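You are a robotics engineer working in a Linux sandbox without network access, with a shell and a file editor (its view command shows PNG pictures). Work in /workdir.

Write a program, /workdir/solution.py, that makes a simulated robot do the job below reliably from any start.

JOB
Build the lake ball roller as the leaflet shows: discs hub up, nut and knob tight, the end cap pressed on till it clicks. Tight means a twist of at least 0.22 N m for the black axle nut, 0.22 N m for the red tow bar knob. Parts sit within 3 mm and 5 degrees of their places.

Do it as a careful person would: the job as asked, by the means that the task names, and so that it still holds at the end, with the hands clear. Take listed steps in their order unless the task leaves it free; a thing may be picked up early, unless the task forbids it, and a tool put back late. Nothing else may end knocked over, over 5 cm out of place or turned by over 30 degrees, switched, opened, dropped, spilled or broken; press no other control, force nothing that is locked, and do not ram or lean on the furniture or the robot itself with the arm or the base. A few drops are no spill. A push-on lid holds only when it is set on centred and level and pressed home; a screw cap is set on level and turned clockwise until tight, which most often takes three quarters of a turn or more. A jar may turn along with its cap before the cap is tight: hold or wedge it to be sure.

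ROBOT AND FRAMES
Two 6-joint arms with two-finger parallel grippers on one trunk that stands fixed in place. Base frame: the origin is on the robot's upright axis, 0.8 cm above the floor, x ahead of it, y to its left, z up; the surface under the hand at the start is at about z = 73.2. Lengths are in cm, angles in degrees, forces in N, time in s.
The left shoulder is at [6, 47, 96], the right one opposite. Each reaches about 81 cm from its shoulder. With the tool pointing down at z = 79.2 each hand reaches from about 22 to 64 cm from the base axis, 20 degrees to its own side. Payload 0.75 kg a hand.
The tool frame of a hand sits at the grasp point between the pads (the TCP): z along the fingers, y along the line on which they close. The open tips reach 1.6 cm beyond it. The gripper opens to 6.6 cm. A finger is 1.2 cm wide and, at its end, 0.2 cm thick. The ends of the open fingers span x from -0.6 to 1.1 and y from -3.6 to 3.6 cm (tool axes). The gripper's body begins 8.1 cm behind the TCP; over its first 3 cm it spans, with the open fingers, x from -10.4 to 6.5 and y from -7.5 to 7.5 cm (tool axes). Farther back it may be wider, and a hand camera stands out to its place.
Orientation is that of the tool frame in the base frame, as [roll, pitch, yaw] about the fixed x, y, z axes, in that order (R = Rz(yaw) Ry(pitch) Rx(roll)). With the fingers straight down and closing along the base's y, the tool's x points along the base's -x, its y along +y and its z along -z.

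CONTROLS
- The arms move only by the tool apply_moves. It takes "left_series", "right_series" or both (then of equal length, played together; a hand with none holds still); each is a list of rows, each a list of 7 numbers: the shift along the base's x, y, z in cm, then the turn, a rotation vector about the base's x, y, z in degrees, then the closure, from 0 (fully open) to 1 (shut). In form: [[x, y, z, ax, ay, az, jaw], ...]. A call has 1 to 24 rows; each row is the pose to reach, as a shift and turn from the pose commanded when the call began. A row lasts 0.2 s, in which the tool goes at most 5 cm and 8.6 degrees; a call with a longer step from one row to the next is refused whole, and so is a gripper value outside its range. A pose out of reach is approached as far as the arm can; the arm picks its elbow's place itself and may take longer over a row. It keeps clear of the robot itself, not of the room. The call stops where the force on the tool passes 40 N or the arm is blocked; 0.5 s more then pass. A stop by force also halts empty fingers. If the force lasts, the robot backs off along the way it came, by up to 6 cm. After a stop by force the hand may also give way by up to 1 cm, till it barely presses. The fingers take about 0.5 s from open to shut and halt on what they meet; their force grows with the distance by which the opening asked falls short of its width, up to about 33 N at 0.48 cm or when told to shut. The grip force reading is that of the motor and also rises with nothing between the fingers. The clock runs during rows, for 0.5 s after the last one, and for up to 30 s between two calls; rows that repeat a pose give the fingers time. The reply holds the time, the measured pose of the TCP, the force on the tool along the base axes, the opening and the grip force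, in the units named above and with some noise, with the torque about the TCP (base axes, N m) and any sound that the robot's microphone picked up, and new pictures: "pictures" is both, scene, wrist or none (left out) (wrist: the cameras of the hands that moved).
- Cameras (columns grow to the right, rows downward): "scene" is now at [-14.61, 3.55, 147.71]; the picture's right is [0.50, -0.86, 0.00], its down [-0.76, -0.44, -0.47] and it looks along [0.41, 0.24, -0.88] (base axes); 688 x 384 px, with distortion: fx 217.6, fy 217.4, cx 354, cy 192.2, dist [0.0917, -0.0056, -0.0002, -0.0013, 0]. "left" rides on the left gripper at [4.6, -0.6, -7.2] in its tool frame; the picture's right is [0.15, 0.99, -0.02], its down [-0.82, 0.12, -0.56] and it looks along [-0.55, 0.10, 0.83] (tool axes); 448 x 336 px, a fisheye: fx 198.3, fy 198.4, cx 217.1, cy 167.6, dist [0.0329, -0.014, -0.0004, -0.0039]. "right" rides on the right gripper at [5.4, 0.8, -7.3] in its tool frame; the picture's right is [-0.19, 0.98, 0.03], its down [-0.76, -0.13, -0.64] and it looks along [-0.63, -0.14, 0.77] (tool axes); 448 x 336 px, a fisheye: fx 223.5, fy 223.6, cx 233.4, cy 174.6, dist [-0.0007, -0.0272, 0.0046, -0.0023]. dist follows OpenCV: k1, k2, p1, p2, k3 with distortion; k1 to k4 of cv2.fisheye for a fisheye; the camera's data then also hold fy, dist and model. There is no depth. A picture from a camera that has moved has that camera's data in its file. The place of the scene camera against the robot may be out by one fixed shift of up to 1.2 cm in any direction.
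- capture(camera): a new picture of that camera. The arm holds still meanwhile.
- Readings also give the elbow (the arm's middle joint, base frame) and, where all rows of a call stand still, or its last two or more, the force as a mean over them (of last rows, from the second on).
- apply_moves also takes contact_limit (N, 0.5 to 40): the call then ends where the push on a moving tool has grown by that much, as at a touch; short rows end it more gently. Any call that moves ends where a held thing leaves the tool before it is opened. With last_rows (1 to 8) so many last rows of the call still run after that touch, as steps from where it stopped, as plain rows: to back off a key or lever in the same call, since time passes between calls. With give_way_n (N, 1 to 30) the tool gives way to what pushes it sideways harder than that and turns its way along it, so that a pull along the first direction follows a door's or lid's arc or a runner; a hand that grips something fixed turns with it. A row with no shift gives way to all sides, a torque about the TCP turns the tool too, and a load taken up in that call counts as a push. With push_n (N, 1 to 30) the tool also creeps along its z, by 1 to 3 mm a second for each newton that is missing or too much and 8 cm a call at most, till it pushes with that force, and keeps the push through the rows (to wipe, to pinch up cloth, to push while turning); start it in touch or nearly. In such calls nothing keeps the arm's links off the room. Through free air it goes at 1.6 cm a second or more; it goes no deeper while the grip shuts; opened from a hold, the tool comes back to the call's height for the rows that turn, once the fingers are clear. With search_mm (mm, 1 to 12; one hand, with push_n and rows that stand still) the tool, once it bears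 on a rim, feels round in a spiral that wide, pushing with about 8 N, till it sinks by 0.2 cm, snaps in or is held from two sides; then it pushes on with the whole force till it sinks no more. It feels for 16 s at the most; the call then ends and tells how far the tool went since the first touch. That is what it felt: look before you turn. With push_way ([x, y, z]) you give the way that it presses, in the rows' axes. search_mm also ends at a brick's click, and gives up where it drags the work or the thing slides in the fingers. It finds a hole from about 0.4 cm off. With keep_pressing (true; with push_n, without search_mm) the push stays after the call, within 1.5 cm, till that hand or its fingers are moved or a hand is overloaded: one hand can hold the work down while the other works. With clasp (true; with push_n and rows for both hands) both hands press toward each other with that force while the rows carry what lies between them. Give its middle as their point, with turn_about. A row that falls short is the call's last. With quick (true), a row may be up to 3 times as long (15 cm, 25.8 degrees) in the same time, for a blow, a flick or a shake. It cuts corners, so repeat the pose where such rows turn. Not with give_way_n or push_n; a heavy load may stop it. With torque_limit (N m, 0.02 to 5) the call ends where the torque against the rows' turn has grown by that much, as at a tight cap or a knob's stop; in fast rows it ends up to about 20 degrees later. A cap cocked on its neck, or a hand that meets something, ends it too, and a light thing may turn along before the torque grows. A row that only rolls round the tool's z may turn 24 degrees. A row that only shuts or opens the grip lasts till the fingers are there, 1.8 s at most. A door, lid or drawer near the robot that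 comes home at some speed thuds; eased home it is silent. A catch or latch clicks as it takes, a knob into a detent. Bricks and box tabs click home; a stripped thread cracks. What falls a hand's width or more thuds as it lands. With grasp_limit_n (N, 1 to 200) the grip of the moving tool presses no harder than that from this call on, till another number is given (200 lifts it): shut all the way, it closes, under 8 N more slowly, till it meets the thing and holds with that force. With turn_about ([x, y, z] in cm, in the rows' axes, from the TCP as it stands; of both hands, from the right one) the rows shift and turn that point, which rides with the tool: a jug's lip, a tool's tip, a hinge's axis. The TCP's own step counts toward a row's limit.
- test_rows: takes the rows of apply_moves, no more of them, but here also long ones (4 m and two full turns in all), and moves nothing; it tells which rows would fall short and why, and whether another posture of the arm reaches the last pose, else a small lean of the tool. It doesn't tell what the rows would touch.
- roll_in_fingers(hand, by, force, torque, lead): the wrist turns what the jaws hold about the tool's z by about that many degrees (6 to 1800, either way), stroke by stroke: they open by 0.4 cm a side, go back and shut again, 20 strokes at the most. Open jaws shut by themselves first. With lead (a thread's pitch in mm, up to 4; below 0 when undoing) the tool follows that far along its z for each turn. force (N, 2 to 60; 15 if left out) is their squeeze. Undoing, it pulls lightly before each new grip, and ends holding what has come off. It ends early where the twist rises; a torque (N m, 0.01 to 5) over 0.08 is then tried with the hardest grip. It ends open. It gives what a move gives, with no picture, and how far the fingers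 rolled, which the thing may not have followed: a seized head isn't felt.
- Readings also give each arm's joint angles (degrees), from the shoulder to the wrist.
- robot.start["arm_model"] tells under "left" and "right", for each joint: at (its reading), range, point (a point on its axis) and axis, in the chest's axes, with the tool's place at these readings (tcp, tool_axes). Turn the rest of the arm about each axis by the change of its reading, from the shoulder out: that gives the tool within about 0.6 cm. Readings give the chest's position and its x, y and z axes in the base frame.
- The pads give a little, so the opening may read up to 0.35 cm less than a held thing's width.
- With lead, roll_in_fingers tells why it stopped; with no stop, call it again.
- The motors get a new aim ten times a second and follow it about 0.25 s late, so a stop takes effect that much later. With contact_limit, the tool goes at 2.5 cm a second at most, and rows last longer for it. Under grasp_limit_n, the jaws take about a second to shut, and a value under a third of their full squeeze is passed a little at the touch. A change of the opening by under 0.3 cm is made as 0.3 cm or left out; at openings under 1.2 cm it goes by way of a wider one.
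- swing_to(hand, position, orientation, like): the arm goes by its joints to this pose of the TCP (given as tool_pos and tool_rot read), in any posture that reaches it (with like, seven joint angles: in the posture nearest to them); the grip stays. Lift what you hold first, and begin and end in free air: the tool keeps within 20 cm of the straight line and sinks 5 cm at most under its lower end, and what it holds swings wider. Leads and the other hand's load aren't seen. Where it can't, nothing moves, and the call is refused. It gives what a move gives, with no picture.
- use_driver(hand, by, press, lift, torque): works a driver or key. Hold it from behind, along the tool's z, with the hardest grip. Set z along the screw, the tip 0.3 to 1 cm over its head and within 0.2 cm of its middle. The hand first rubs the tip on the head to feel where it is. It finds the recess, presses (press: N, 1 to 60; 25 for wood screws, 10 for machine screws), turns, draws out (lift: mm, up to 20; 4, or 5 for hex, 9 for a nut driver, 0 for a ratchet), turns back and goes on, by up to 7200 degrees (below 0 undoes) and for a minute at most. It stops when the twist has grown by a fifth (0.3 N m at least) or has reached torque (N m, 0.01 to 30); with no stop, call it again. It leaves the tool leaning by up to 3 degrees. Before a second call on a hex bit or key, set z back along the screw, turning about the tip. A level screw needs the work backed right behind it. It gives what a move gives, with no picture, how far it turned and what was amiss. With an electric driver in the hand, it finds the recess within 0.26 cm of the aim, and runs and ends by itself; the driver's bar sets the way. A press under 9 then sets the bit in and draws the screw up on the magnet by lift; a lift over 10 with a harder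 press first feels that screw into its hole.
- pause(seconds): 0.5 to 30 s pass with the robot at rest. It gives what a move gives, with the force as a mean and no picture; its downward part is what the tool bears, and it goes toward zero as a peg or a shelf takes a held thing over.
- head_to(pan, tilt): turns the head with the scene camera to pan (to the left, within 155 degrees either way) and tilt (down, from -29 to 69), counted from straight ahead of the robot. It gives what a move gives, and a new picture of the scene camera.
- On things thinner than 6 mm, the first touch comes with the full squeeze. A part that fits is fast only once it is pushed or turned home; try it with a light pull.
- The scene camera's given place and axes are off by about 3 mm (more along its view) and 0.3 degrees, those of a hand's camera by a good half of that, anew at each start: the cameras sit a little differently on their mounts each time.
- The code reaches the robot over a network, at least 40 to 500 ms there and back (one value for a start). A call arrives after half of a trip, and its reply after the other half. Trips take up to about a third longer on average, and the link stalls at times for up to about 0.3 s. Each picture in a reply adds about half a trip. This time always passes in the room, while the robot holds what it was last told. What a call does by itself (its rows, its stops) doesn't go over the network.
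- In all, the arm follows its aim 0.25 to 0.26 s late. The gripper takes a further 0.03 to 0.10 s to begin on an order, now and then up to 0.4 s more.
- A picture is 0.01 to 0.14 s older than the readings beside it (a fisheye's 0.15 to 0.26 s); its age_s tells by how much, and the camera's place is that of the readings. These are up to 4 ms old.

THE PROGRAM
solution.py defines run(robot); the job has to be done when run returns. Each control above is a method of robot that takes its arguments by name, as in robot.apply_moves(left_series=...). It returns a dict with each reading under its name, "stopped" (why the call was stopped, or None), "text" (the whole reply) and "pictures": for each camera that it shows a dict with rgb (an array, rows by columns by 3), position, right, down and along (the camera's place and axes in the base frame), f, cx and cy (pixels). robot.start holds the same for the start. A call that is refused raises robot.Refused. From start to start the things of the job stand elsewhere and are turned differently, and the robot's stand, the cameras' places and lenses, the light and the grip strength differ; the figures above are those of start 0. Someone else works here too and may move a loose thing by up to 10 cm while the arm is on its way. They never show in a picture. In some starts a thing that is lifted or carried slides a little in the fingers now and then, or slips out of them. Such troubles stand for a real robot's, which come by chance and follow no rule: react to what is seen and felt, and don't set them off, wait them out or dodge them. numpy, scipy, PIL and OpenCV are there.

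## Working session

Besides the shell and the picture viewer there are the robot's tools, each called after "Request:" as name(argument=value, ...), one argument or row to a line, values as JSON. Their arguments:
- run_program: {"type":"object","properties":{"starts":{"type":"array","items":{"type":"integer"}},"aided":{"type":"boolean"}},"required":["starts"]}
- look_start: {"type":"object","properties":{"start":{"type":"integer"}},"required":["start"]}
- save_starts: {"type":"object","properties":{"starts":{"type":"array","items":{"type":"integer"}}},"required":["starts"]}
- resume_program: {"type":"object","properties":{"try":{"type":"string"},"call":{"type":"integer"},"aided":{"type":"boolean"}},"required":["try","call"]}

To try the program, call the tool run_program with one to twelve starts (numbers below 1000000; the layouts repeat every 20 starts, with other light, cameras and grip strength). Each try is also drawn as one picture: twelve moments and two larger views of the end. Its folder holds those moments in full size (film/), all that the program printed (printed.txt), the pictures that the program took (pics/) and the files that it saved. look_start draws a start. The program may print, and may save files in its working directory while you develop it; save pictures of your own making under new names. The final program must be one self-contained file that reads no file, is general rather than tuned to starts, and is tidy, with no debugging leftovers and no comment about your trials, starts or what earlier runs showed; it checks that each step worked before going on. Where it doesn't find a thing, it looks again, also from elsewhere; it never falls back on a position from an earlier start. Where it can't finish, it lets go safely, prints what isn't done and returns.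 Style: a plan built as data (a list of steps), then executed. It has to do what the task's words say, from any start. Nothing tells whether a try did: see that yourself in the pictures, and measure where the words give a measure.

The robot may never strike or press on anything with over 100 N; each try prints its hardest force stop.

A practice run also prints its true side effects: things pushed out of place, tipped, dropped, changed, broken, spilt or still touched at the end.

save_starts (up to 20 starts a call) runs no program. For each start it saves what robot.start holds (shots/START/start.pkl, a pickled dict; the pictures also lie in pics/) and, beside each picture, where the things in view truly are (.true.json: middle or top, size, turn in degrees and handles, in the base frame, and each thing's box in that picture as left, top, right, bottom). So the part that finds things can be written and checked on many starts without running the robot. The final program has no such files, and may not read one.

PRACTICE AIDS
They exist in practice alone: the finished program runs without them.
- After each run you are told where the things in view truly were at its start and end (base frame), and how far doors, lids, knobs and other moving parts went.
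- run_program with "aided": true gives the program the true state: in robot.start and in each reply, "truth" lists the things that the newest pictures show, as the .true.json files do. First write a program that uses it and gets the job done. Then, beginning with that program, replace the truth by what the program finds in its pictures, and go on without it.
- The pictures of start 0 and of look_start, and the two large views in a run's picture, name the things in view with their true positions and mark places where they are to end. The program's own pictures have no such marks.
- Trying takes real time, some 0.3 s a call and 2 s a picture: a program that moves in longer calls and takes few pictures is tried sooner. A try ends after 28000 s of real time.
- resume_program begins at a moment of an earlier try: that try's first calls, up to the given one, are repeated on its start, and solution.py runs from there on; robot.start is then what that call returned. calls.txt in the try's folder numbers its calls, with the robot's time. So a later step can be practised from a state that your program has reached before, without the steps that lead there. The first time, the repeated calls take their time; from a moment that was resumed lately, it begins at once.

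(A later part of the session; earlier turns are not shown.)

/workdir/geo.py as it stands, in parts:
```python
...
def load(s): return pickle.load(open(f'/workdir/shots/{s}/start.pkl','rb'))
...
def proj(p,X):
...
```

```bash
cd /workdir; cat > solution.py <<'E'
import numpy as np, pickle, time
from scipy.spatial.transform import Rotation as Rot
LOG=[]
def Rof(r,h): return Rot.from_euler('xyz',r[h+'_tool_rot'],degrees=True)
def down(yaw=0,tilt=0):
    return Rot.from_euler('z',yaw,degrees=True)*Rot.from_euler('y',-tilt,degrees=True)*Rot.from_euler('xyz',[180,0,180],degrees=True)
class B:
    def __init__(s,robot): s.robot=robot; s.r=robot.start; LOG.append(('start',s.r))
    def call(s,name,**k):
        r=getattr(s.robot,name)(**k); LOG.append((name,k,r))
        if 'left_tool_pos' in r: s.r=r
        return r
    def go(s,h,p,R,jaw=0,**k):
        d=np.array(p,float)-s.r[h+'_tool_pos']; w=(R*Rof(s.r,h).inv()).as_rotvec(degrees=True)
        n=int(max(1,np.ceil(np.linalg.norm(d)/3.5),np.ceil(np.linalg.norm(w)/7)))
        rows=[[*(d*(i+1)/n),*(w*(i+1)/n),jaw] for i in range(n)]
        r=s.call('apply_moves',**{h+'_series':np.array(rows).tolist()},**k)
        print('go',h,p,'->',r[h+'_tool_pos'],r[h+'_tool_rot'],r['stopped'])
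        return r
def run(robot):
    b=B(robot)
    r=b.go('left',[30,45,112],down(0,0))
    print(r['text']); print(r.keys())
    b.go('left',[55,55,100],down(0,40),pictures='wrist')
    for y,z in [(66,97),(56,97),(46,97),(46,89),(56,89),(66,89)]:
        b.go('left',[70 if z>90 else 68,y,z-3],down(0,40))
        b.call('capture',camera='left')
    b.go('left',[50,55,105],down(0,40))
    pickle.dump(LOG,open('log.pkl','wb'))
E
```

```text
(no output)
```

Request:
run_program(
  starts=[0],
  aided=true,
)

```text
start 0: the program ran to its end; ended at 19 s after 15 calls; force stops 0; side effects: none; picture: runs/003_start0/film.png
truly, at the start (base frame, cm): white bush middle [32.1, 7.5, 73.8], turned -108.0 degrees; orange disc middle [60.6, 11.9, 74.0], turned -178.0 degrees; black spacer middle [46.5, 15.7, 74.5], turned 45.0 degrees; green disc middle [42.6, 46.4, 74.0], turned 113.0 degrees; black spacer middle [32.2, -23.7, 74.5], turned -16.0 degrees; green disc middle [67.6, 66.0, 74.0], turned -74.0 degrees; black spacer middle [47.9, 28.0, 74.5], turned -131.0 degrees; green disc middle [47.9, 66.4, 74.0], turned 120.0 degrees; black spacer middle [60.9, -7.1, 74.5], turned 88.0 degrees; orange disc middle [59.9, 49.7, 74.0], turned -176.0 degrees; white bush middle [41.2, -8.2, 73.8], turned -14.0 degrees; grey sleeve middle [48.2, -1.9, 79.0], turned -124.0 degrees; yellow rope bobbin middle [40.3, -13.4, 74.4], turned -43.0 degrees; grey sleeve middle [47.2, -7.4, 79.0], turned 139.0 degrees; side bar middle [38.9, 19.6, 75.2], turned -66.0 degrees; black axle nut middle [32.1, 2.7, 74.2], turned 33.0 degrees
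truly, at the end (base frame, cm): white bush middle [32.1, 7.5, 73.8], turned -108.0 degrees; orange disc middle [60.6, 11.9, 74.0], turned -178.0 degrees; black spacer middle [46.5, 15.7, 74.5], turned 45.0 degrees; green disc middle [42.6, 46.4, 74.0], turned 113.0 degrees; black spacer middle [32.2, -23.7, 74.5], turned -16.0 degrees; green disc middle [67.6, 66.0, 74.0], turned -74.0 degrees; black spacer middle [47.9, 28.0, 74.5], turned -131.0 degrees; green disc middle [47.9, 66.4, 74.0], turned 120.0 degrees; black spacer middle [60.9, -7.1, 74.5], turned 88.0 degrees; orange disc middle [59.9, 49.7, 74.0], turned -176.0 degrees; white bush middle [41.2, -8.2, 73.8], turned -14.0 degrees; grey sleeve middle [48.2, -1.9, 79.0], turned -124.0 degrees; yellow rope bobbin middle [40.3, -13.4, 74.4], turned -43.0 degrees; grey sleeve middle [47.2, -7.4, 79.0], turned 139.0 degrees; side bar middle [38.9, 19.6, 75.2], turned -66.0 degrees; black axle nut middle [32.1, 2.7, 74.2], turned 33.0 degrees
go left [30, 45, 112] -> [30.27, 44.71, 112.32] [-179.3, -0.7, 179.9] None
time: 2.6
left_tool_pos: [30.27, 44.71, 112.32]
left_tool_rot: [-179.3, -0.7, 179.9]
left_force: [7.8, -1.3, 3.6]
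left_moment: [0.02, -0.21, 0.03]
left_width: 6.6
left_grip_force: 0.1
left_joint angles: [4.8, -20.3, 0.0, 98.6, 0.8, 102.3, 4.8]
left_elbow: [1.22, 47.39, 126.19]
right_tool_pos: [30.98, -17.09, 106.98]
right_tool_rot: [-179.7, -0.6, -179.9]
right_force: [-1.5, -0.8, -1.9]
right_moment: [-0.02, -0.09, -0.02]
right_width: 6.6
right_grip_force: 0.1
right_joint angles: [50.0, 6.4, 0.0, 80.2, 0.3, 94.0, 49.8]
right_elbow: [11.9, -39.89, 125.21]
left joints allow a turn about the tool's z of: [180.0, -170.0]
chest position: [0.0, -0.0, 96.0]
chest axes: [[1.0, 0.0, 0.0], [0.0, 1.0, 0.0], [0.0, 0.0, 1.0]]
head pan, tilt: [30.2, 61.6]
dict_keys(['stopped', 'text', 'time', 'left_tool_pos', 'left_tool_rot', 'left_force', 'left_moment', 'left_width', 'left_grip_force', 'left_joint angles', 'left_elbow', 'right_tool_pos', 'right_tool_rot', 'right_force', 'right_moment', 'right_width', 'right_grip_force', 'right_joint angles', 'right_elbow', "left joints allow a turn about the tool's z of", 'chest position', 'chest axes', 'head pan, tilt', 'truth', 'pictures'])
go left [55, 55, 100] -> [54.01, 55.03, 99.92] [-179.4, 39.8, 179.8] None
go left [70, 66, 94] -> [70.22, 66.01, 93.74] [-179.8, 40.4, 180.0] None
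go left [70, 56, 94] -> [70.14, 56.43, 91.37] [-179.4, 37.9, -179.2] None
go left [70, 46, 94] -> [70.34, 46.01, 93.94] [179.0, 39.7, 179.6] None
go left [68, 46, 86] -> [67.58, 45.9, 87.04] [179.6, 40.7, 179.4] None
go left [68, 56, 86] -> [67.81, 55.96, 87.59] [-179.7, 41.9, -179.9] None
go left [68, 66, 86] -> [68.32, 65.73, 85.89] [-179.4, 40.0, -179.3] None
go left [50, 55, 105] -> [50.68, 55.64, 104.41] [179.8, 39.2, 180.0] None
```

```bash
cd /workdir; ls -R runs/003_start0; cat runs/003_start0/calls.txt; python3 - <<'E'
import cv2,glob,numpy as np
fs=sorted(glob.glob('/workdir/runs/003_start0/pics/*left.png'))
print(fs)
ims=[cv2.imread(f)[::-1,::-1] for f in fs[-7:]]
ims+=[ims[0]*0]*2
cv2.imwrite('/workdir/view/a.png',cv2.resize(np.vstack([np.hstack(ims[i:i+3]) for i in (0,3,6)]),None,fx=1.4,fy=1.4))
E
```

```text
runs/003_start0:
calls.txt
film
film.png
log.pkl
pics
printed.txt
solution.py

runs/003_start0/film:
00_0s.png
01_0s.png
02_5s.png
03_5s.png
04_5s.png
05_11s.png
06_11s.png
07_16s.png
08_16s.png
09_16s.png
10_19s.png
11_19s.png

runs/003_start0/pics:
000_left.json
000_left.png
000_right.json
000_right.png
000_scene.json
000_scene.png
002_left.json
002_left.png
005_left.json
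005_left.png
007_left.json
007_left.png
010_left.json
010_left.png
012_left.json
012_left.png
014_left.json
014_left.png
017_left.json
017_left.png
1 2.6 s apply_moves
2 5.2 s apply_moves
3 7.3 s apply_moves
4 7.6 s capture
5 9.0 s apply_moves
6 9.2 s capture
7 10.9 s apply_moves
8 11.1 s capture
9 12.6 s apply_moves
10 12.8 s capture
11 14.2 s apply_moves
12 14.5 s capture
13 15.9 s apply_moves
14 16.1 s capture
15 18.8 s apply_moves
['/workdir/runs/003_start0/pics/000_left.png', '/workdir/runs/003_start0/pics/002_left.png', '/workdir/runs/003_start0/pics/005_left.png', '/workdir/runs/003_start0/pics/007_left.png', '/workdir/runs/003_start0/pics/010_left.png', '/workdir/runs/003_start0/pics/012_left.png', '/workdir/runs/003_start0/pics/014_left.png', '/workdir/runs/003_start0/pics/017_left.png']
```

View /workdir/view/a.png

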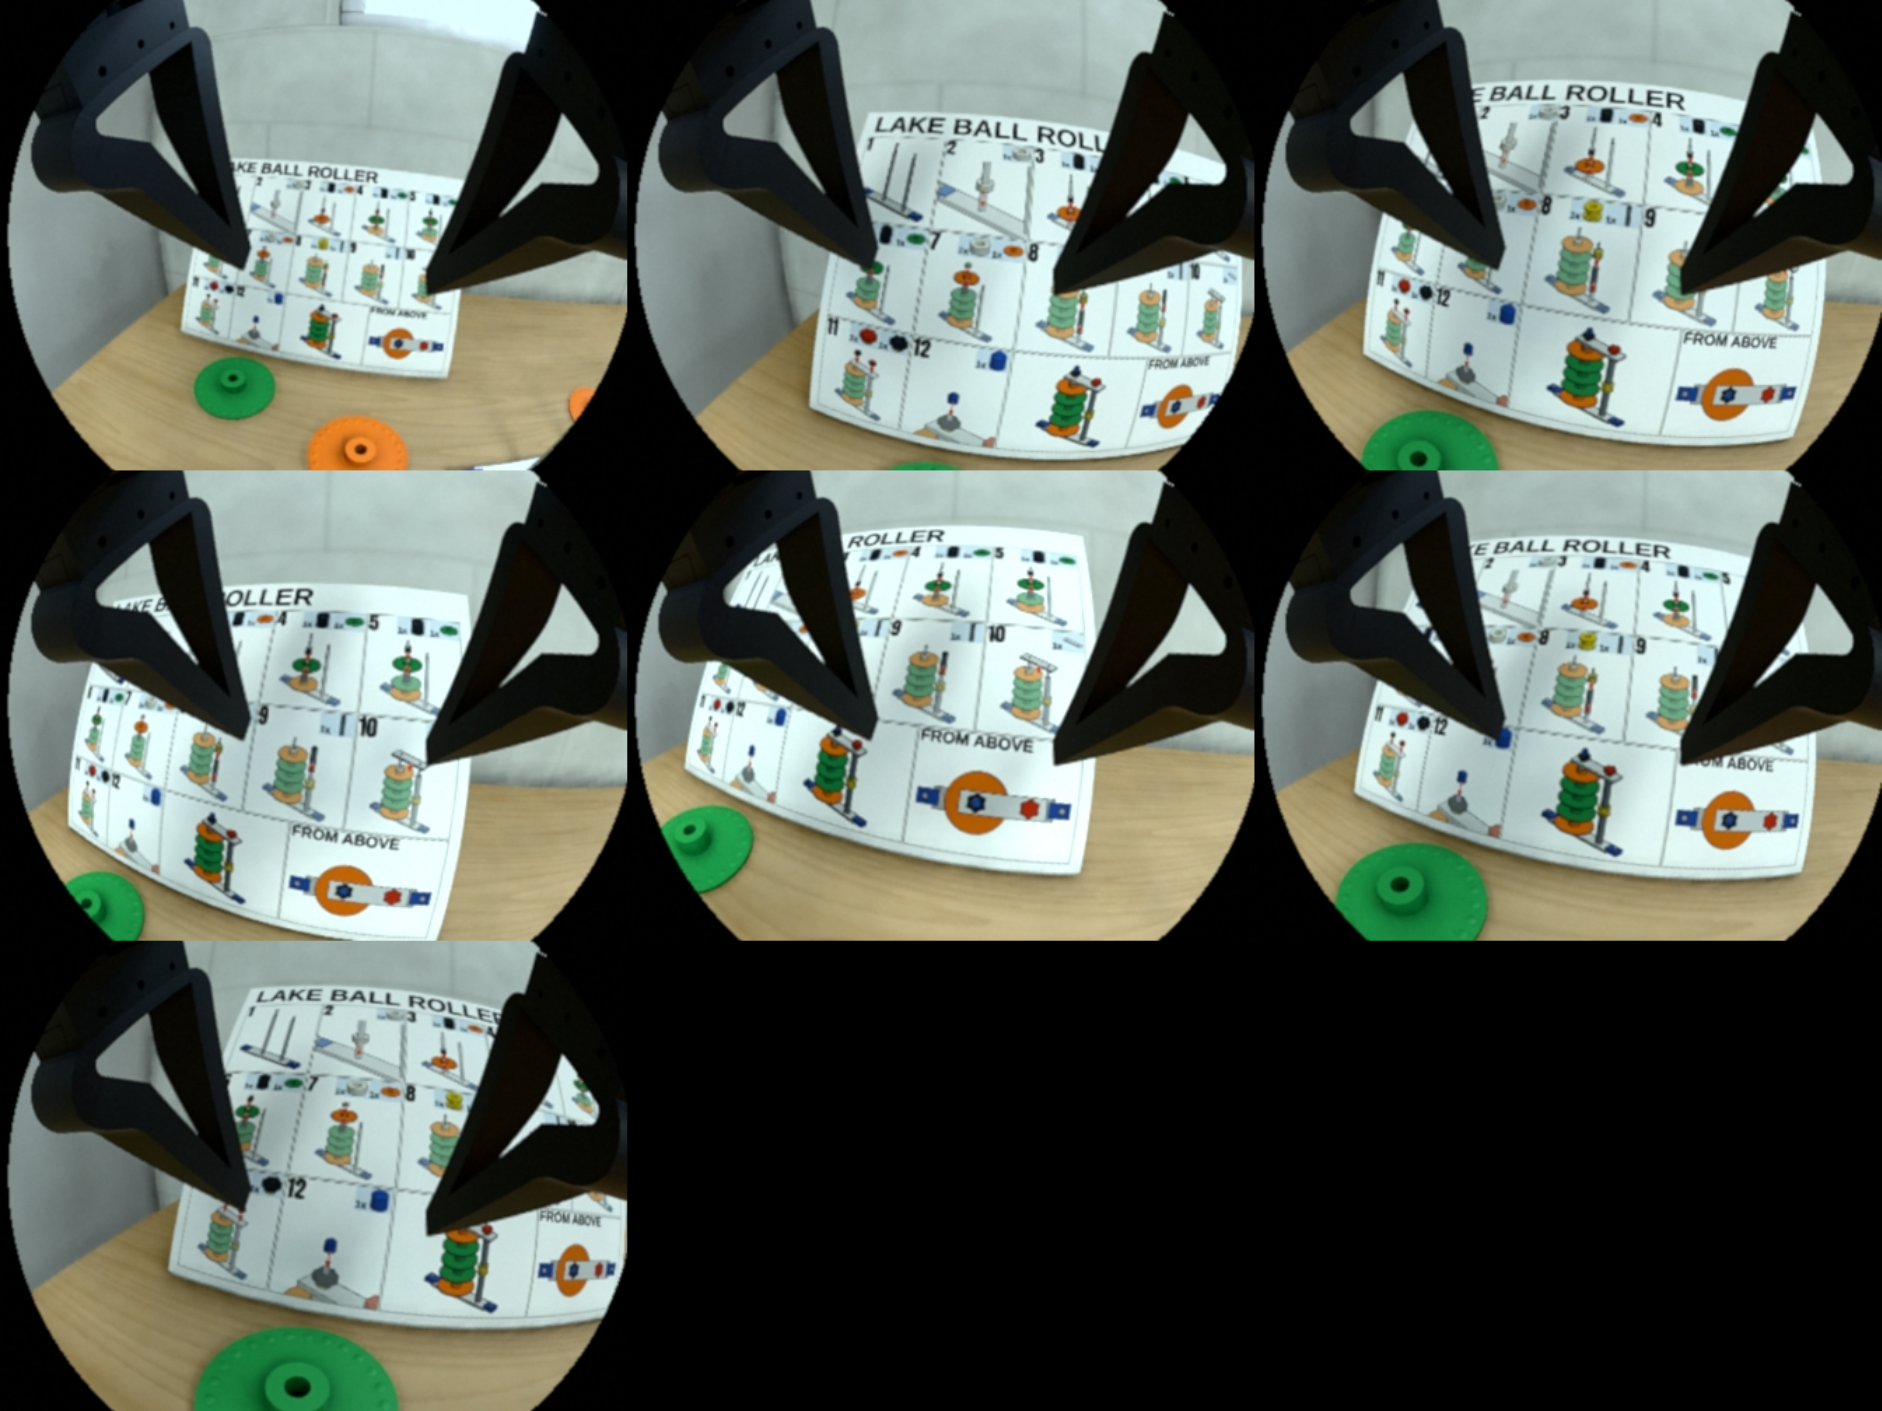

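View /workdir/runs/003_start0/film.png

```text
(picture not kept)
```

```bash
cd /workdir; python3 - <<'E'
import cv2,glob,numpy as np
fs=sorted(glob.glob('/workdir/runs/003_start0/pics/*left.png'))
ims=[cv2.imread(f)[::-1,::-1] for f in fs[-7:]]
def c(i,x0,y0,w=200,h=160): return cv2.resize(ims[i][y0:y0+h,x0:x0+w],None,fx=4.6,fy=4.6,interpolation=cv2.INTER_LANCZOS4)
cv2.imwrite('/workdir/view/a.png',np.vstack([np.hstack([c(1,140,90),c(2,170,70)]),np.hstack([c(3,150,100),c(5,130,110)])]))
E
```

```text
(no output)
```

View /workdir/view/a.png

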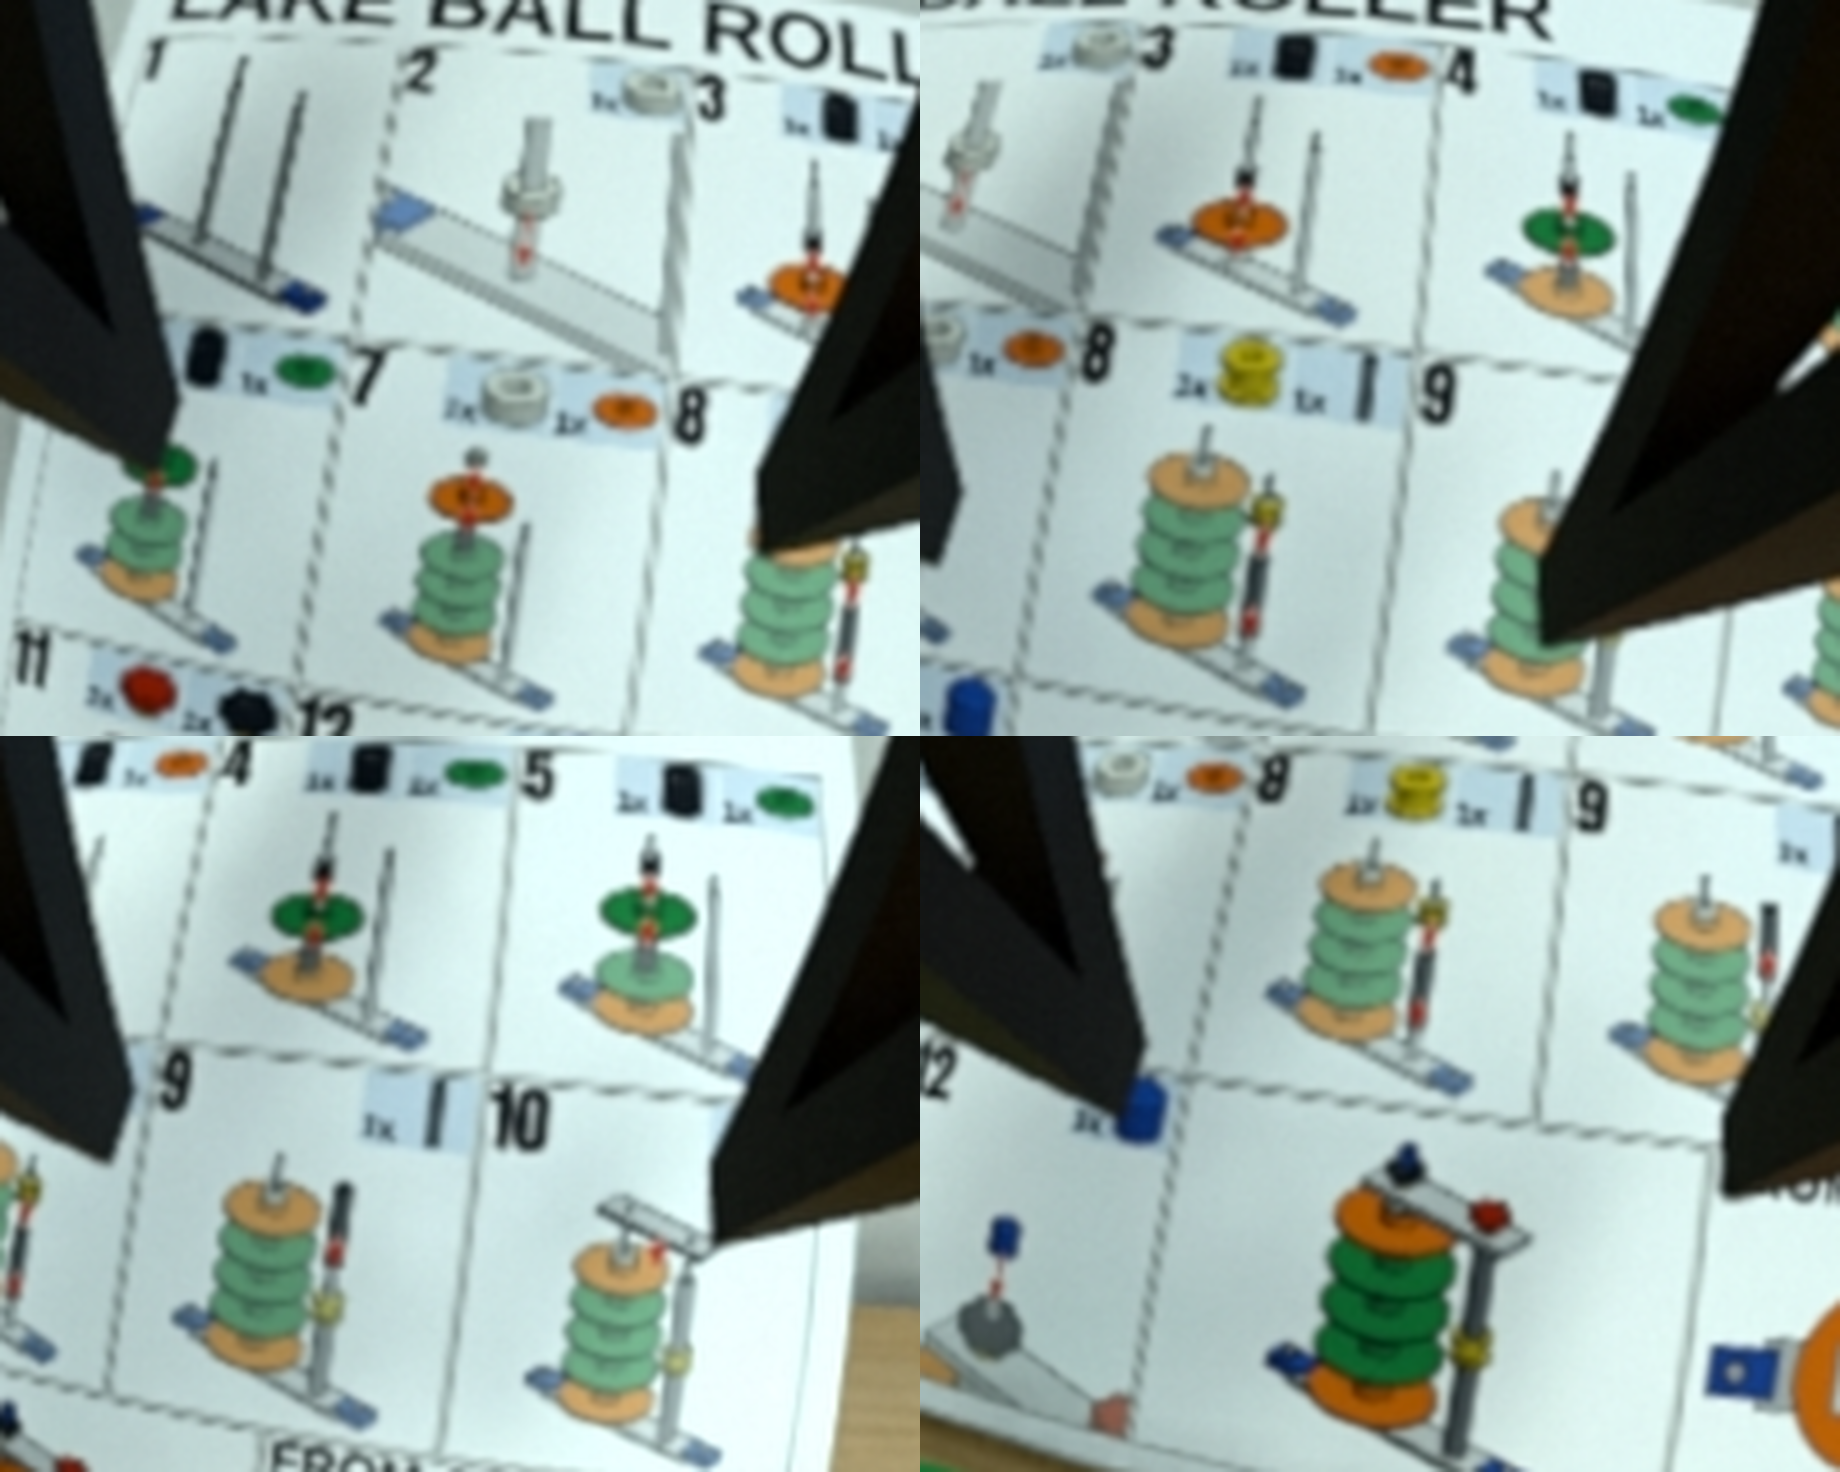

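```bash
cd /workdir
cat > pnp.py <<'E'
from geo import *
from scipy.optimize import least_squares
from scipy.spatial.transform import Rotation as Rot
A=np.linspace(0,2*np.pi,48,endpoint=False)
def pts(t):
    c=np.array(t['centre']); r=t['size'][0]/2; z0,z1=t['foot_top_z']
    if 'disc' in t['name']: return np.vstack([np.c_[c[0]+r*np.cos(A),c[1]+r*np.sin(A),A*0+z] for z in (z0,z0+0.4)])
    return np.vstack([np.c_[c[0]+r*np.cos(A),c[1]+r*np.sin(A),A*0+z] for z in (z0,z1)])
def moved(p,x):
    q=dict(p); R=Rot.from_rotvec(x[3:],degrees=True)
    q['position']=np.array(p['position'])+x[:3]
    for k in ('right','down','along'): q[k]=R.apply(p[k])
    return q
def fit(p,things):
    H,W=p['rgb'].shape[:2]
    T=[t for t in things if 'box' in t and t['name'] not in('side bar','black axle nut') and t['box'][0]>0 and t['box'][1]>0 and t['box'][2]<W-1 and t['box'][3]<H-1 and not t['tilt']]
    if len(T)<4: return None
    P=[pts(t) for t in T]; B=np.array([t['box'] for t in T],float)
    def res(x):
        q=moved(p,x); o=[]
        for X in P:
            u=proj(q,X); o.append([*u.min(0),*u.max(0)])
        return (np.array(o)-B+np.array([0,0,.0,.0])).ravel()
    s=least_squares(res,np.zeros(6)); s=least_squares(res,s.x,loss='soft_l1',f_scale=0.7)
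    return s.x,s.fun.reshape(-1,4),len(T)
if __name__=='__main__':
    np.set_printoptions(precision=2,suppress=True,linewidth=200)
    for c in ['left','right','scene']:
      for s in range(20):
        d=load(s); p=d['pictures'][c]
        f=fit(p,json.load(open(f'shots/{s}/pics/000_{c}.true.json'))['things'])
        if f is None: continue
        x,r,n=f
        if c!='scene':
            tcp=np.array(d[c+'_tool_pos']); e=np.array(p['position'])+x[:3]+Rot.from_rotvec(x[3:],degrees=True).apply(tcp-p['position'])-tcp
            Rt=Rot.from_euler('xyz',d[c+'_tool_rot'],degrees=True).inv()
            print(c,s,n,'dcam',x[:3],'rot',x[3:],'dtcp',e,'res',r.mean(0),round(r.std(),2),'f',p['f'],'mount',Rt.apply(p['position']-tcp),Rt.apply(p['along']))
        else: print(c,s,n,x,p['f'],p['position'],round(r.std(),2))
E
python3 pnp.py
```

```text
left 0 11 dcam [ 0.07  0.15 -0.25] rot [ 2.09 -0.62 -0.48] dtcp [ 0.15  0.38 -0.17] res [ 0.24  0.45 -0.38 -0.38] 0.75 f 198.3 mount [ 4.75 -0.57 -7.21] [-0.55  0.1   0.83]
left 1 12 dcam [0.37 0.34 0.27] rot [-0.51  2.49  0.15] dtcp [0.03 0.29 0.02] res [ 0.75  0.9  -0.58 -0.65] 1.43 f 199.5 mount [ 5.51 -2.01 -7.54] [-0.58  0.15  0.8 ]
left 2 12 dcam [-0.46 -0.22 -0.47] rot [ 1.33 -1.22 -1.84] dtcp [-0.26 -0.2  -0.34] res [-0.28  0.83 -0.59  0.38] 2.54 f 200.3 mount [ 4.85 -1.17 -7.45] [-0.51  0.16  0.85]
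left 3 6 dcam [-3.59  0.45 -3.21] rot [-1.58 -7.53  3.11] dtcp [-2.69  0.53 -2.55] res [0.38 0.39 0.68 3.01] 7.19 f 218.2 mount [ 5.   -1.32 -7.49] [-0.6   0.11  0.79]
left 4 10 dcam [ 0.18  0.65 -0.01] rot [1.69 1.59 0.12] dtcp [-0.04  0.88 -0.12] res [-1.32 -0.03  2.61 -0.04] 4.75 f 209.7 mount [ 5.63 -1.35 -7.49] [-0.63  0.14  0.76]
left 5 13 dcam [-0.41 -1.   -0.05] rot [-0.84 -2.    5.73] dtcp [-0.37 -0.59  0.1 ] res [-0.89  0.15 -0.39  1.28] 4.14 f 224.9 mount [ 5.17 -1.77 -6.97] [-0.55  0.09  0.83]
left 6 12 dcam [-1.19  0.36 -0.89] rot [ 1.09 -1.96 -2.79] dtcp [-0.88  0.25 -0.69] res [ 2.    2.84 -2.05 -1.84] 3.75 f 219.7 mount [ 5.12 -1.22 -7.47] [-0.58  0.2   0.79]
left 7 13 dcam [-0.94 -0.4  -0.88] rot [-2.21 -1.04  1.78] dtcp [-0.84 -0.51 -0.82] res [-0.7   0.82 -0.88  1.35] 4.07 f 198.9 mount [ 5.53 -1.05 -7.29] [-0.6   0.22  0.77]
left 8 11 dcam [-0.3   0.21  0.35] rot [-1.78 -0.03 -3.78] dtcp [-0.26 -0.35  0.34] res [-1.    0.54 -0.33  0.34] 2.9 f 202.1 mount [ 5.03 -0.8  -7.52] [-0.52  0.18  0.84]
left 9 13 dcam [-0.63 -0.56 -0.2 ] rot [-0.01 -0.25  1.61] dtcp [-0.62 -0.41 -0.18] res [-0.32  1.54 -1.51 -0.73] 2.96 f 204.0 mount [ 5.48 -0.82 -7.44] [-0.52  0.21  0.83]
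left 10 11 dcam [ 0.48  0.2  -0.64] rot [ 2.91  0.07 -0.09] dtcp [ 0.48  0.57 -0.54] res [-1.05  0.33 -0.63  0.11] 3.51 f 202.1 mount [ 4.64 -1.77 -7.49] [-0.51  0.14  0.85]
left 11 13 dcam [-0.3   0.01 -0.67] rot [ 1.4  -0.88 -2.42] dtcp [-0.1  -0.03 -0.55] res [-0.25  0.44 -0.49  0.64] 2.22 f 204.3 mount [ 5.16 -1.91 -7.45] [-0.57  0.22  0.79]
left 12 11 dcam [ 0.63  0.71 -0.23] rot [1.16 1.25 0.73] dtcp [ 0.45  0.92 -0.32] res [ 1.43  1.36 -0.93 -0.58] 2.81 f 222.6 mount [ 5.1  -1.09 -7.43] [-0.6   0.09  0.79]
left 13 10 dcam [-0.96 -0.43 -0.44] rot [-1.87 -1.4  -0.43] dtcp [-0.77 -0.7  -0.37] res [ 1.21  2.21 -0.87 -1.02] 2.51 f 208.4 mount [ 4.71 -1.26 -7.14] [-0.62  0.1   0.78]
left 14 14 dcam [-1.86 -0.65 -1.03] rot [-0.16 -1.07  4.37] dtcp [-1.86 -0.31 -0.95] res [ 1.02  1.74 -2.16 -1.98] 2.97 f 207.7 mount [ 4.69 -1.43 -6.96] [-0.53  0.11  0.84]
left 15 12 dcam [-0.   -0.03 -0.18] rot [ 0.48 -1.02  1.23] dtcp [ 0.09  0.13 -0.08] res [ 0.33  0.48 -0.49  0.26] 1.67 f 189.3 mount [ 4.5  -1.73 -7.11] [-0.58  0.13  0.81]
left 16 11 dcam [ 0.24 -0.57 -0.89] rot [ 5.25 -0.24 -2.04] dtcp [ 0.31 -0.1  -0.76] res [-0.88  1.31 -1.53 -0.06] 4.19 f 201.7 mount [ 4.52 -0.95 -7.02] [-0.54  0.12  0.83]
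left 17 13 dcam [-0.32 -0.52 -0.26] rot [ 1.16 -1.96  1.24] dtcp [-0.12 -0.27 -0.06] res [-0.13  0.95  0.17 -0.81] 2.95 f 196.0 mount [ 4.83 -1.5  -7.08] [-0.54  0.18  0.82]
left 18 12 dcam [-0.15 -0.13  0.1 ] rot [-0.47 -1.12  1.84] dtcp [-0.07 -0.02  0.18] res [-1.55  0.48 -0.31  1.64] 4.09 f 215.0 mount [ 5.15 -1.74 -7.11] [-0.52  0.18  0.84]
left 19 11 dcam [0.31 0.19 0.44] rot [-1.16  1.88 -0.98] dtcp [ 0.08 -0.05  0.25] res [-2.43  0.27 -0.37  2.34] 5.06 f 211.6 mount [ 5.39 -1.03 -7.51] [-0.62  0.2   0.76]
right 0 9 dcam [0.92 1.86 0.96] rot [-4.57 -1.76 -0.61] dtcp [1.13 1.23 1.23] res [0.4  0.63 0.82 2.53] 4.95 f 223.5 mount [ 5.43  0.84 -7.31] [-0.63 -0.14  0.77]
right 1 12 dcam [-0.25  0.09 -0.65] rot [ 0.99 -0.2  -2.93] dtcp [-0.27 -0.05 -0.65] res [ 1.7   2.85 -1.33  0.42] 6.27 f 209.1 mount [ 5.17  0.96 -7.39] [-0.55 -0.18  0.82]
right 2 10 dcam [ 0.36 -1.23  0.42] rot [1.95 4.12 2.09] dtcp [-0.12 -0.8   0.02] res [ 0.34  0.7  -1.05  0.54] 5.21 f 194.9 mount [ 5.2   1.58 -7.31] [-0.61 -0.22  0.76]
right 3 8 dcam [-0.24 -1.85 -0.78] rot [-1.53 -0.21  1.51] dtcp [-0.17 -1.92 -0.73] res [ 0.04  0.67 -0.03 -0.8 ] 1.28 f 201.9 mount [ 5.    1.28 -7.33] [-0.52 -0.14  0.84]
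right 4 9 dcam [-0.02 -0.22 -0.44] rot [-0.82 -0.18  0.93] dtcp [ 0.02 -0.23 -0.41] res [ 0.51  0.6  -0.33 -0.47] 1.34 f 208.4 mount [ 5.42  1.15 -7.11] [-0.64 -0.16  0.75]
right 5 12 dcam [ 0.03  0.22 -0.22] rot [-1.29  0.84 -0.56] dtcp [-0.09  0.01 -0.26] res [ 3.43  3.27 -1.2  -1.06] 7.11 f 211.3 mount [ 4.7   1.42 -7.29] [-0.59 -0.13  0.8 ]
right 6 10 dcam [-0.91 -0.11 -0.71] rot [-0.59 -1.94 -3.99] dtcp [-0.81 -0.52 -0.52] res [-0.68  0.3  -0.3   1.9 ] 4.83 f 199.9 mount [ 4.97  1.68 -7.02] [-0.63 -0.23  0.75]
right 7 9 dcam [ 0.29  1.1  -2.78] rot [ 5.96 -0.15 -2.66] dtcp [ 0.24  1.61 -2.91] res [ 1.34  1.15 -1.37 -2.2 ] 2.19 f 205.4 mount [ 5.23  1.6  -7.16] [-0.52 -0.14  0.84]
right 8 11 dcam [-0.41  0.14 -1.59] rot [-1.12 -4.02  0.02] dtcp [ 0.08  0.01 -1.2 ] res [-0.7   0.16 -0.14  1.77] 3.83 f 215.3 mount [ 4.93  1.12 -7.03] [-0.55 -0.11  0.83]
right 9 10 dcam [ 0.51  0.15 -0.24] rot [ 0.13  1.15 -2.63] dtcp [ 0.28 -0.06 -0.34] res [ 0.77  0.34  2.   -0.41] 4.3 f 212.3 mount [ 5.02  1.7  -7.46] [-0.52 -0.1   0.85]
right 10 11 dcam [-0.31  0.51 -0.51] rot [-0.93 -2.96  1.58] dtcp [ 0.1   0.52 -0.25] res [ 0.03  1.37 -0.34  1.96] 6.23 f 207.8 mount [ 4.38  1.61 -7.17] [-0.52 -0.14  0.84]
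right 11 9 dcam [-0.1   0.38  0.08] rot [ 2.42  3.1  -7.3 ] dtcp [-0.74  0.09 -0.25] res [ 0.63  0.3  -0.44  0.41] 2.6 f 190.4 mount [ 5.06  1.6  -7.27] [-0.57 -0.13  0.81]
right 12 10 dcam [-0.54 -0.3  -0.23] rot [ 1.34  1.03 -2.63] dtcp [-0.73 -0.37 -0.36] res [ 0.13  0.27 -0.74  0.99] 3.22 f 194.2 mount [ 5.22  1.3  -6.95] [-0.62 -0.18  0.76]
right 13 11 dcam [-0.07 -0.51  0.14] rot [ 1.21  0.21 -0.36] dtcp [-0.1  -0.39  0.09] res [-0.02 -1.83  2.2   0.08] 4.41 f 218.2 mount [ 5.17  1.61 -7.4 ] [-0.63 -0.2   0.75]
right 14 10 dcam [-1.16 -0.03 -0.13] rot [ 1.35 -1.54  3.73] dtcp [-0.9   0.44 -0.04] res [ 0.89  1.14 -0.86 -0.46] 1.5 f 213.4 mount [ 4.5   1.26 -7.02] [-0.59 -0.2   0.78]
right 15 5 dcam [ 2.02 -0.93 -2.01] rot [ 0.77 -1.25  0.95] dtcp [ 2.2  -0.74 -1.91] res [ 0.32  1.29  2.45 -2.44] 5.23 f 193.5 mount [ 5.14  1.21 -7.52] [-0.59 -0.16  0.79]
right 16 12 dcam [0.04 0.27 0.23] rot [ 1.31  0.61 -0.34] dtcp [-0.04  0.4   0.15] res [ 2.07  2.22 -0.25 -1.2 ] 4.28 f 197.9 mount [ 5.21  0.89 -7.12] [-0.59 -0.17  0.79]
right 18 9 dcam [ 0.32  0.36 -0.19] rot [-2.06 -0.06 -2.89] dtcp [ 0.24 -0.16 -0.12] res [ 1.85  1.38 -1.21 -0.97] 3.03 f 208.3 mount [ 5.11  1.44 -7.36] [-0.63 -0.13  0.76]
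right 19 10 dcam [-1.26  0.32 -0.92] rot [ 2.5  -1.09 -1.9 ] dtcp [-1.16  0.49 -0.87] res [ 1.9   1.26 -0.85  0.08] 4.16 f 195.6 mount [ 4.93  1.23 -7.55] [-0.52 -0.19  0.83]
scene 0 14 [-0.73 -0.24  0.57  0.24 -0.    0.25] 217.6 [-14.61   3.55 147.71] 0.37
scene 1 14 [-0.53  0.66  1.2   0.11  0.04  0.21] 241.3 [-13.03   1.53 148.49] 1.36
scene 2 14 [ 0.01 -0.94  0.15 -0.09  0.04 -0.08] 300.3 [-13.72   1.73 147.85] 0.61
scene 3 14 [-0.14 -0.65  0.84 -0.27 -0.08  0.03] 274.3 [-13.01  -0.34 148.36] 0.41
scene 4 14 [-1.42 -0.44  0.17 -0.17 -0.9  -0.23] 246.2 [-12.31  -1.04 149.28] 2.96
scene 5 14 [ 0.16  0.04 -0.13  0.14 -0.79 -0.03] 320.0 [-12.53   1.49 149.08] 0.44
scene 6 14 [-0.44  0.78 -0.31 -0.12 -0.34  0.08] 292.3 [-13.52   1.61 148.  ] 0.49
scene 7 14 [ 1.   -0.07  0.55 -0.14  0.15  0.05] 224.6 [-13.59   1.6  147.93] 0.37
scene 8 14 [-1.1  -0.1  -0.08  0.14 -0.45  0.08] 250.0 [-13.14   4.16 149.5 ] 0.52
scene 9 14 [ 0.39  0.14  0.95  0.1   0.08 -0.1 ] 230.0 [-13.55   3.31 148.56] 0.36
scene 10 14 [ 0.11 -1.2   0.48  0.1   0.01  0.29] 274.7 [-13.37   3.95 149.1 ] 1.02
scene 11 14 [ 0.77 -0.1  -0.    0.05 -0.22  0.1 ] 329.1 [-11.99   0.89 149.7 ] 0.33
scene 12 14 [-0.58 -0.56  0.36 -0.23  0.19  0.23] 249.2 [-13.45   3.21 148.61] 0.51
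scene 13 14 [-0.64  0.7   0.91  0.19  0.12 -0.22] 238.2 [-13.85   3.03 148.15] 0.74
scene 14 14 [ 0.25 -0.03  0.81  0.3   0.1  -0.12] 308.6 [-12.44   1.87 149.29] 0.42
scene 15 14 [ 0.01 -0.22  0.18  0.14 -0.2  -0.05] 279.3 [-12.28   4.02 150.69] 0.36
scene 16 14 [-0.85 -0.57  0.51  0.01 -0.17 -0.09] 300.1 [-11.78   1.87 150.28] 2.27
scene 17 14 [-1.04 -0.28  0.11 -0.35 -0.09 -0.25] 266.7 [-13.87   3.64 148.41] 0.42
scene 18 14 [-0.38 -0.21  0.84 -0.06  0.33 -0.03] 312.4 [-11.82   2.37 150.41] 0.78
scene 19 13 [ 0.04  0.37  0.88 -0.02  0.18 -0.09] 267.3 [-12.62   1.26 148.91] 0.52
```

```bash
cd /workdir; cat > explib.py <<'E'
import numpy as np, pickle, time
from scipy.spatial.transform import Rotation as Rot
LOG=[]
def Rof(r,h): return Rot.from_euler('xyz',r[h+'_tool_rot'],degrees=True)
def down(yaw=0,tilt=0):
    return Rot.from_euler('z',yaw,degrees=True)*Rot.from_euler('y',-tilt,degrees=True)*Rot.from_euler('xyz',[180,0,180],degrees=True)
class B:
    def __init__(s,robot):
        s.robot=robot; s.r=robot.start
        s.p={h:np.array(s.r[h+'_tool_pos']) for h in('left','right')}; s.R={h:Rof(s.r,h) for h in('left','right')}
        s.jaw={'left':0,'right':0}
        s.tag=''
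        LOG.append(dict(name='start',k={},r=s.r,cmd=s.cmd(),tag=''))
    def cmd(s): return {h:(s.p[h].copy(),s.R[h].as_matrix()) for h in s.p}
    def call(s,name,**k):
        r=getattr(s.robot,name)(**k); LOG.append(dict(name=name,k=k,r=r,cmd=s.cmd(),tag=s.tag))
        if 'left_tool_pos' in r: s.r=r
        return r
    def go(s,h,p=None,R=None,jaw=None,hold=0,step=3.5,**k):
        p=s.p[h] if p is None else np.array(p,float); R=s.R[h] if R is None else R
        if jaw is not None: s.jaw[h]=jaw
        d=p-s.p[h]; w=(R*s.R[h].inv()).as_rotvec(degrees=True)
        n=int(max(1,np.ceil(np.linalg.norm(d)/step),np.ceil(np.linalg.norm(w)/8)))
        rows=[[*(d*(i+1)/n),*(w*(i+1)/n),s.jaw[h]] for i in range(n)]
        rows+=[rows[-1]]*hold
        s.p[h]=p; s.R[h]=R
        return s.call('apply_moves',**{h+'_series':np.array(rows).tolist()},**k)
    def save(s): pickle.dump(LOG,open('log.pkl','wb'))
E
cat explib.py > solution.py; cat >> solution.py <<'E'
def run(robot):
    b=B(robot); h='left'
    b.go('right',[25,-35,110],down())
    b.tag='dead'
    c=np.array([50,25,106.])
    b.go(h,c,down(),hold=2)
    for ax in range(3):
        for v in [.25,.5,.75,1,1.25,1.5,2,2.5,3,2.5,2,1.5,1,.5,0,-.5,-1,-2,-3,0]:
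            b.go(h,c+np.eye(3)[ax]*v)
    for ax in range(3):
        for v in [1,2,3,4,6,5,4,3,2,0,-2,-6,0]:
            b.go(h,c,Rot.from_rotvec(np.eye(3)[ax]*v,degrees=True)*down())
    b.tag='creep'
    b.go(h,c+[2,2,2])
    for i in range(4): b.call('pause',seconds=1)
    b.tag='look'
    for p in [(52,24.5,104),(50,29.5,103),(50,20,103),(40,20,106)]:
        b.go(h,p,down(),hold=2,pictures='wrist')
    for p in [(38.9,19.6,82),(32,5,79),(43,6,79)]:
        b.go(h,(p[0]-3,p[1],90)); b.go(h,p,down(),hold=2,pictures='wrist'); b.go(h,(p[0]-3,p[1],90))
    b.go(h,(30,20,90));b.go(h,(30,46,90))
    b.go(h,(42.6,46.4,79),down(),hold=2,pictures='wrist')
    b.go(h,(42.6,46.4,82),down(),jaw=1,hold=4,pictures='wrist')
    b.go(h,(30,46,100),jaw=0)
    h='right'
    for p in [(47.5,-4.5,90),(40.5,-12,79),(32.2,-23.7,79)]:
        b.go(h,(p[0]-3,p[1],92)); b.go(h,p,down(),hold=2,pictures='wrist'); b.go(h,(p[0]-3,p[1],92))
    b.go(h,(30,0,96),down(60,60))
    b.go(h,(46,12,96),down(60,60),hold=2,pictures='both')
    b.save()
E
```

```text
(no output)
```

Request:
run_program(
  starts=[0],
  aided=true,
)

```text
start 0: the program ran to its end; ended at 163 s after 135 calls; force stops 0; side effects: none; picture: runs/004_start0/film.png
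truly, at the start (base frame, cm): white bush middle [32.1, 7.5, 73.8], turned -108.0 degrees; orange disc middle [60.6, 11.9, 74.0], turned -178.0 degrees; black spacer middle [46.5, 15.7, 74.5], turned 45.0 degrees; green disc middle [42.6, 46.4, 74.0], turned 113.0 degrees; black spacer middle [32.2, -23.7, 74.5], turned -16.0 degrees; green disc middle [67.6, 66.0, 74.0], turned -74.0 degrees; black spacer middle [47.9, 28.0, 74.5], turned -131.0 degrees; green disc middle [47.9, 66.4, 74.0], turned 120.0 degrees; black spacer middle [60.9, -7.1, 74.5], turned 88.0 degrees; orange disc middle [59.9, 49.7, 74.0], turned -176.0 degrees; white bush middle [41.2, -8.2, 73.8], turned -14.0 degrees; grey sleeve middle [48.2, -1.9, 79.0], turned -124.0 degrees; yellow rope bobbin middle [40.3, -13.4, 74.4], turned -43.0 degrees; grey sleeve middle [47.2, -7.4, 79.0], turned 139.0 degrees; side bar middle [38.9, 19.6, 75.2], turned -66.0 degrees; black axle nut middle [32.1, 2.7, 74.2], turned 33.0 degrees
truly, at the end (base frame, cm): white bush middle [32.1, 7.5, 73.8], turned -108.0 degrees; orange disc middle [60.6, 11.9, 74.0], turned -178.0 degrees; black spacer middle [46.5, 15.7, 74.5], turned 45.0 degrees; green disc middle [42.6, 46.4, 74.0], turned 113.0 degrees; black spacer middle [32.2, -23.7, 74.5], turned -16.0 degrees; green disc middle [67.6, 66.0, 74.0], turned -74.0 degrees; black spacer middle [47.9, 28.0, 74.5], turned -131.0 degrees; green disc middle [47.9, 66.4, 74.0], turned 120.0 degrees; black spacer middle [60.9, -7.1, 74.5], turned 88.0 degrees; orange disc middle [59.9, 49.7, 74.0], turned -176.0 degrees; white bush middle [41.2, -8.2, 73.8], turned -14.0 degrees; grey sleeve middle [48.2, -1.9, 79.0], turned -124.0 degrees; yellow rope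 bobbin middle [40.3, -13.4, 74.4], turned -43.0 degrees; grey sleeve middle [47.2, -7.4, 79.0], turned 139.0 degrees; side bar middle [38.9, 19.6, 75.2], turned -66.0 degrees; black axle nut middle [32.1, 2.7, 74.2], turned 33.0 degrees
```

```bash
cd /workdir; cat > lv.py <<'E'
import pickle,glob,cv2,numpy as np,sys
def getlog(run):
    return pickle.load(open(glob.glob(f'/workdir/runs/{int(run):03d}_*/log.pkl')[0],'rb'))
def pics(L): return [(i,c,p) for i,e in enumerate(L) for c,p in (e['r'].get('pictures') or {}).items()]
def sheet(ims,name,cols=3,s=1.4,labels=None):
    H=max(i.shape[0] for i in ims);W=max(i.shape[1] for i in ims);o=[]
    for k,i in enumerate(ims):
        z=np.zeros((H,W,3),np.uint8); z[:i.shape[0],:i.shape[1]]=i
        z=cv2.resize(z,None,fx=s,fy=s,interpolation=cv2.INTER_CUBIC)
        if labels is not None: cv2.putText(z,str(labels[k]),(4,16),0,0.55,(255,0,255),2)
        o.append(z)
    while len(o)%cols: o.append(o[0]*0)
    cv2.imwrite(f'/workdir/view/{name}.png',np.vstack([np.hstack(o[i:i+cols]) for i in range(0,len(o),cols)])[:,:,::-1])
E
python3 - <<'E'
from lv import *
L=getlog(4); P=[p for p in pics(L)[3:] if p[1]!='scene']
sheet([p[2]['rgb'] for p in P][:12],'a',3,1.4,[p[:2] for p in P])
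sheet([p[2]['rgb'] for p in P][12:],'b',1,2.5)
E
```

```text
(no output)
```

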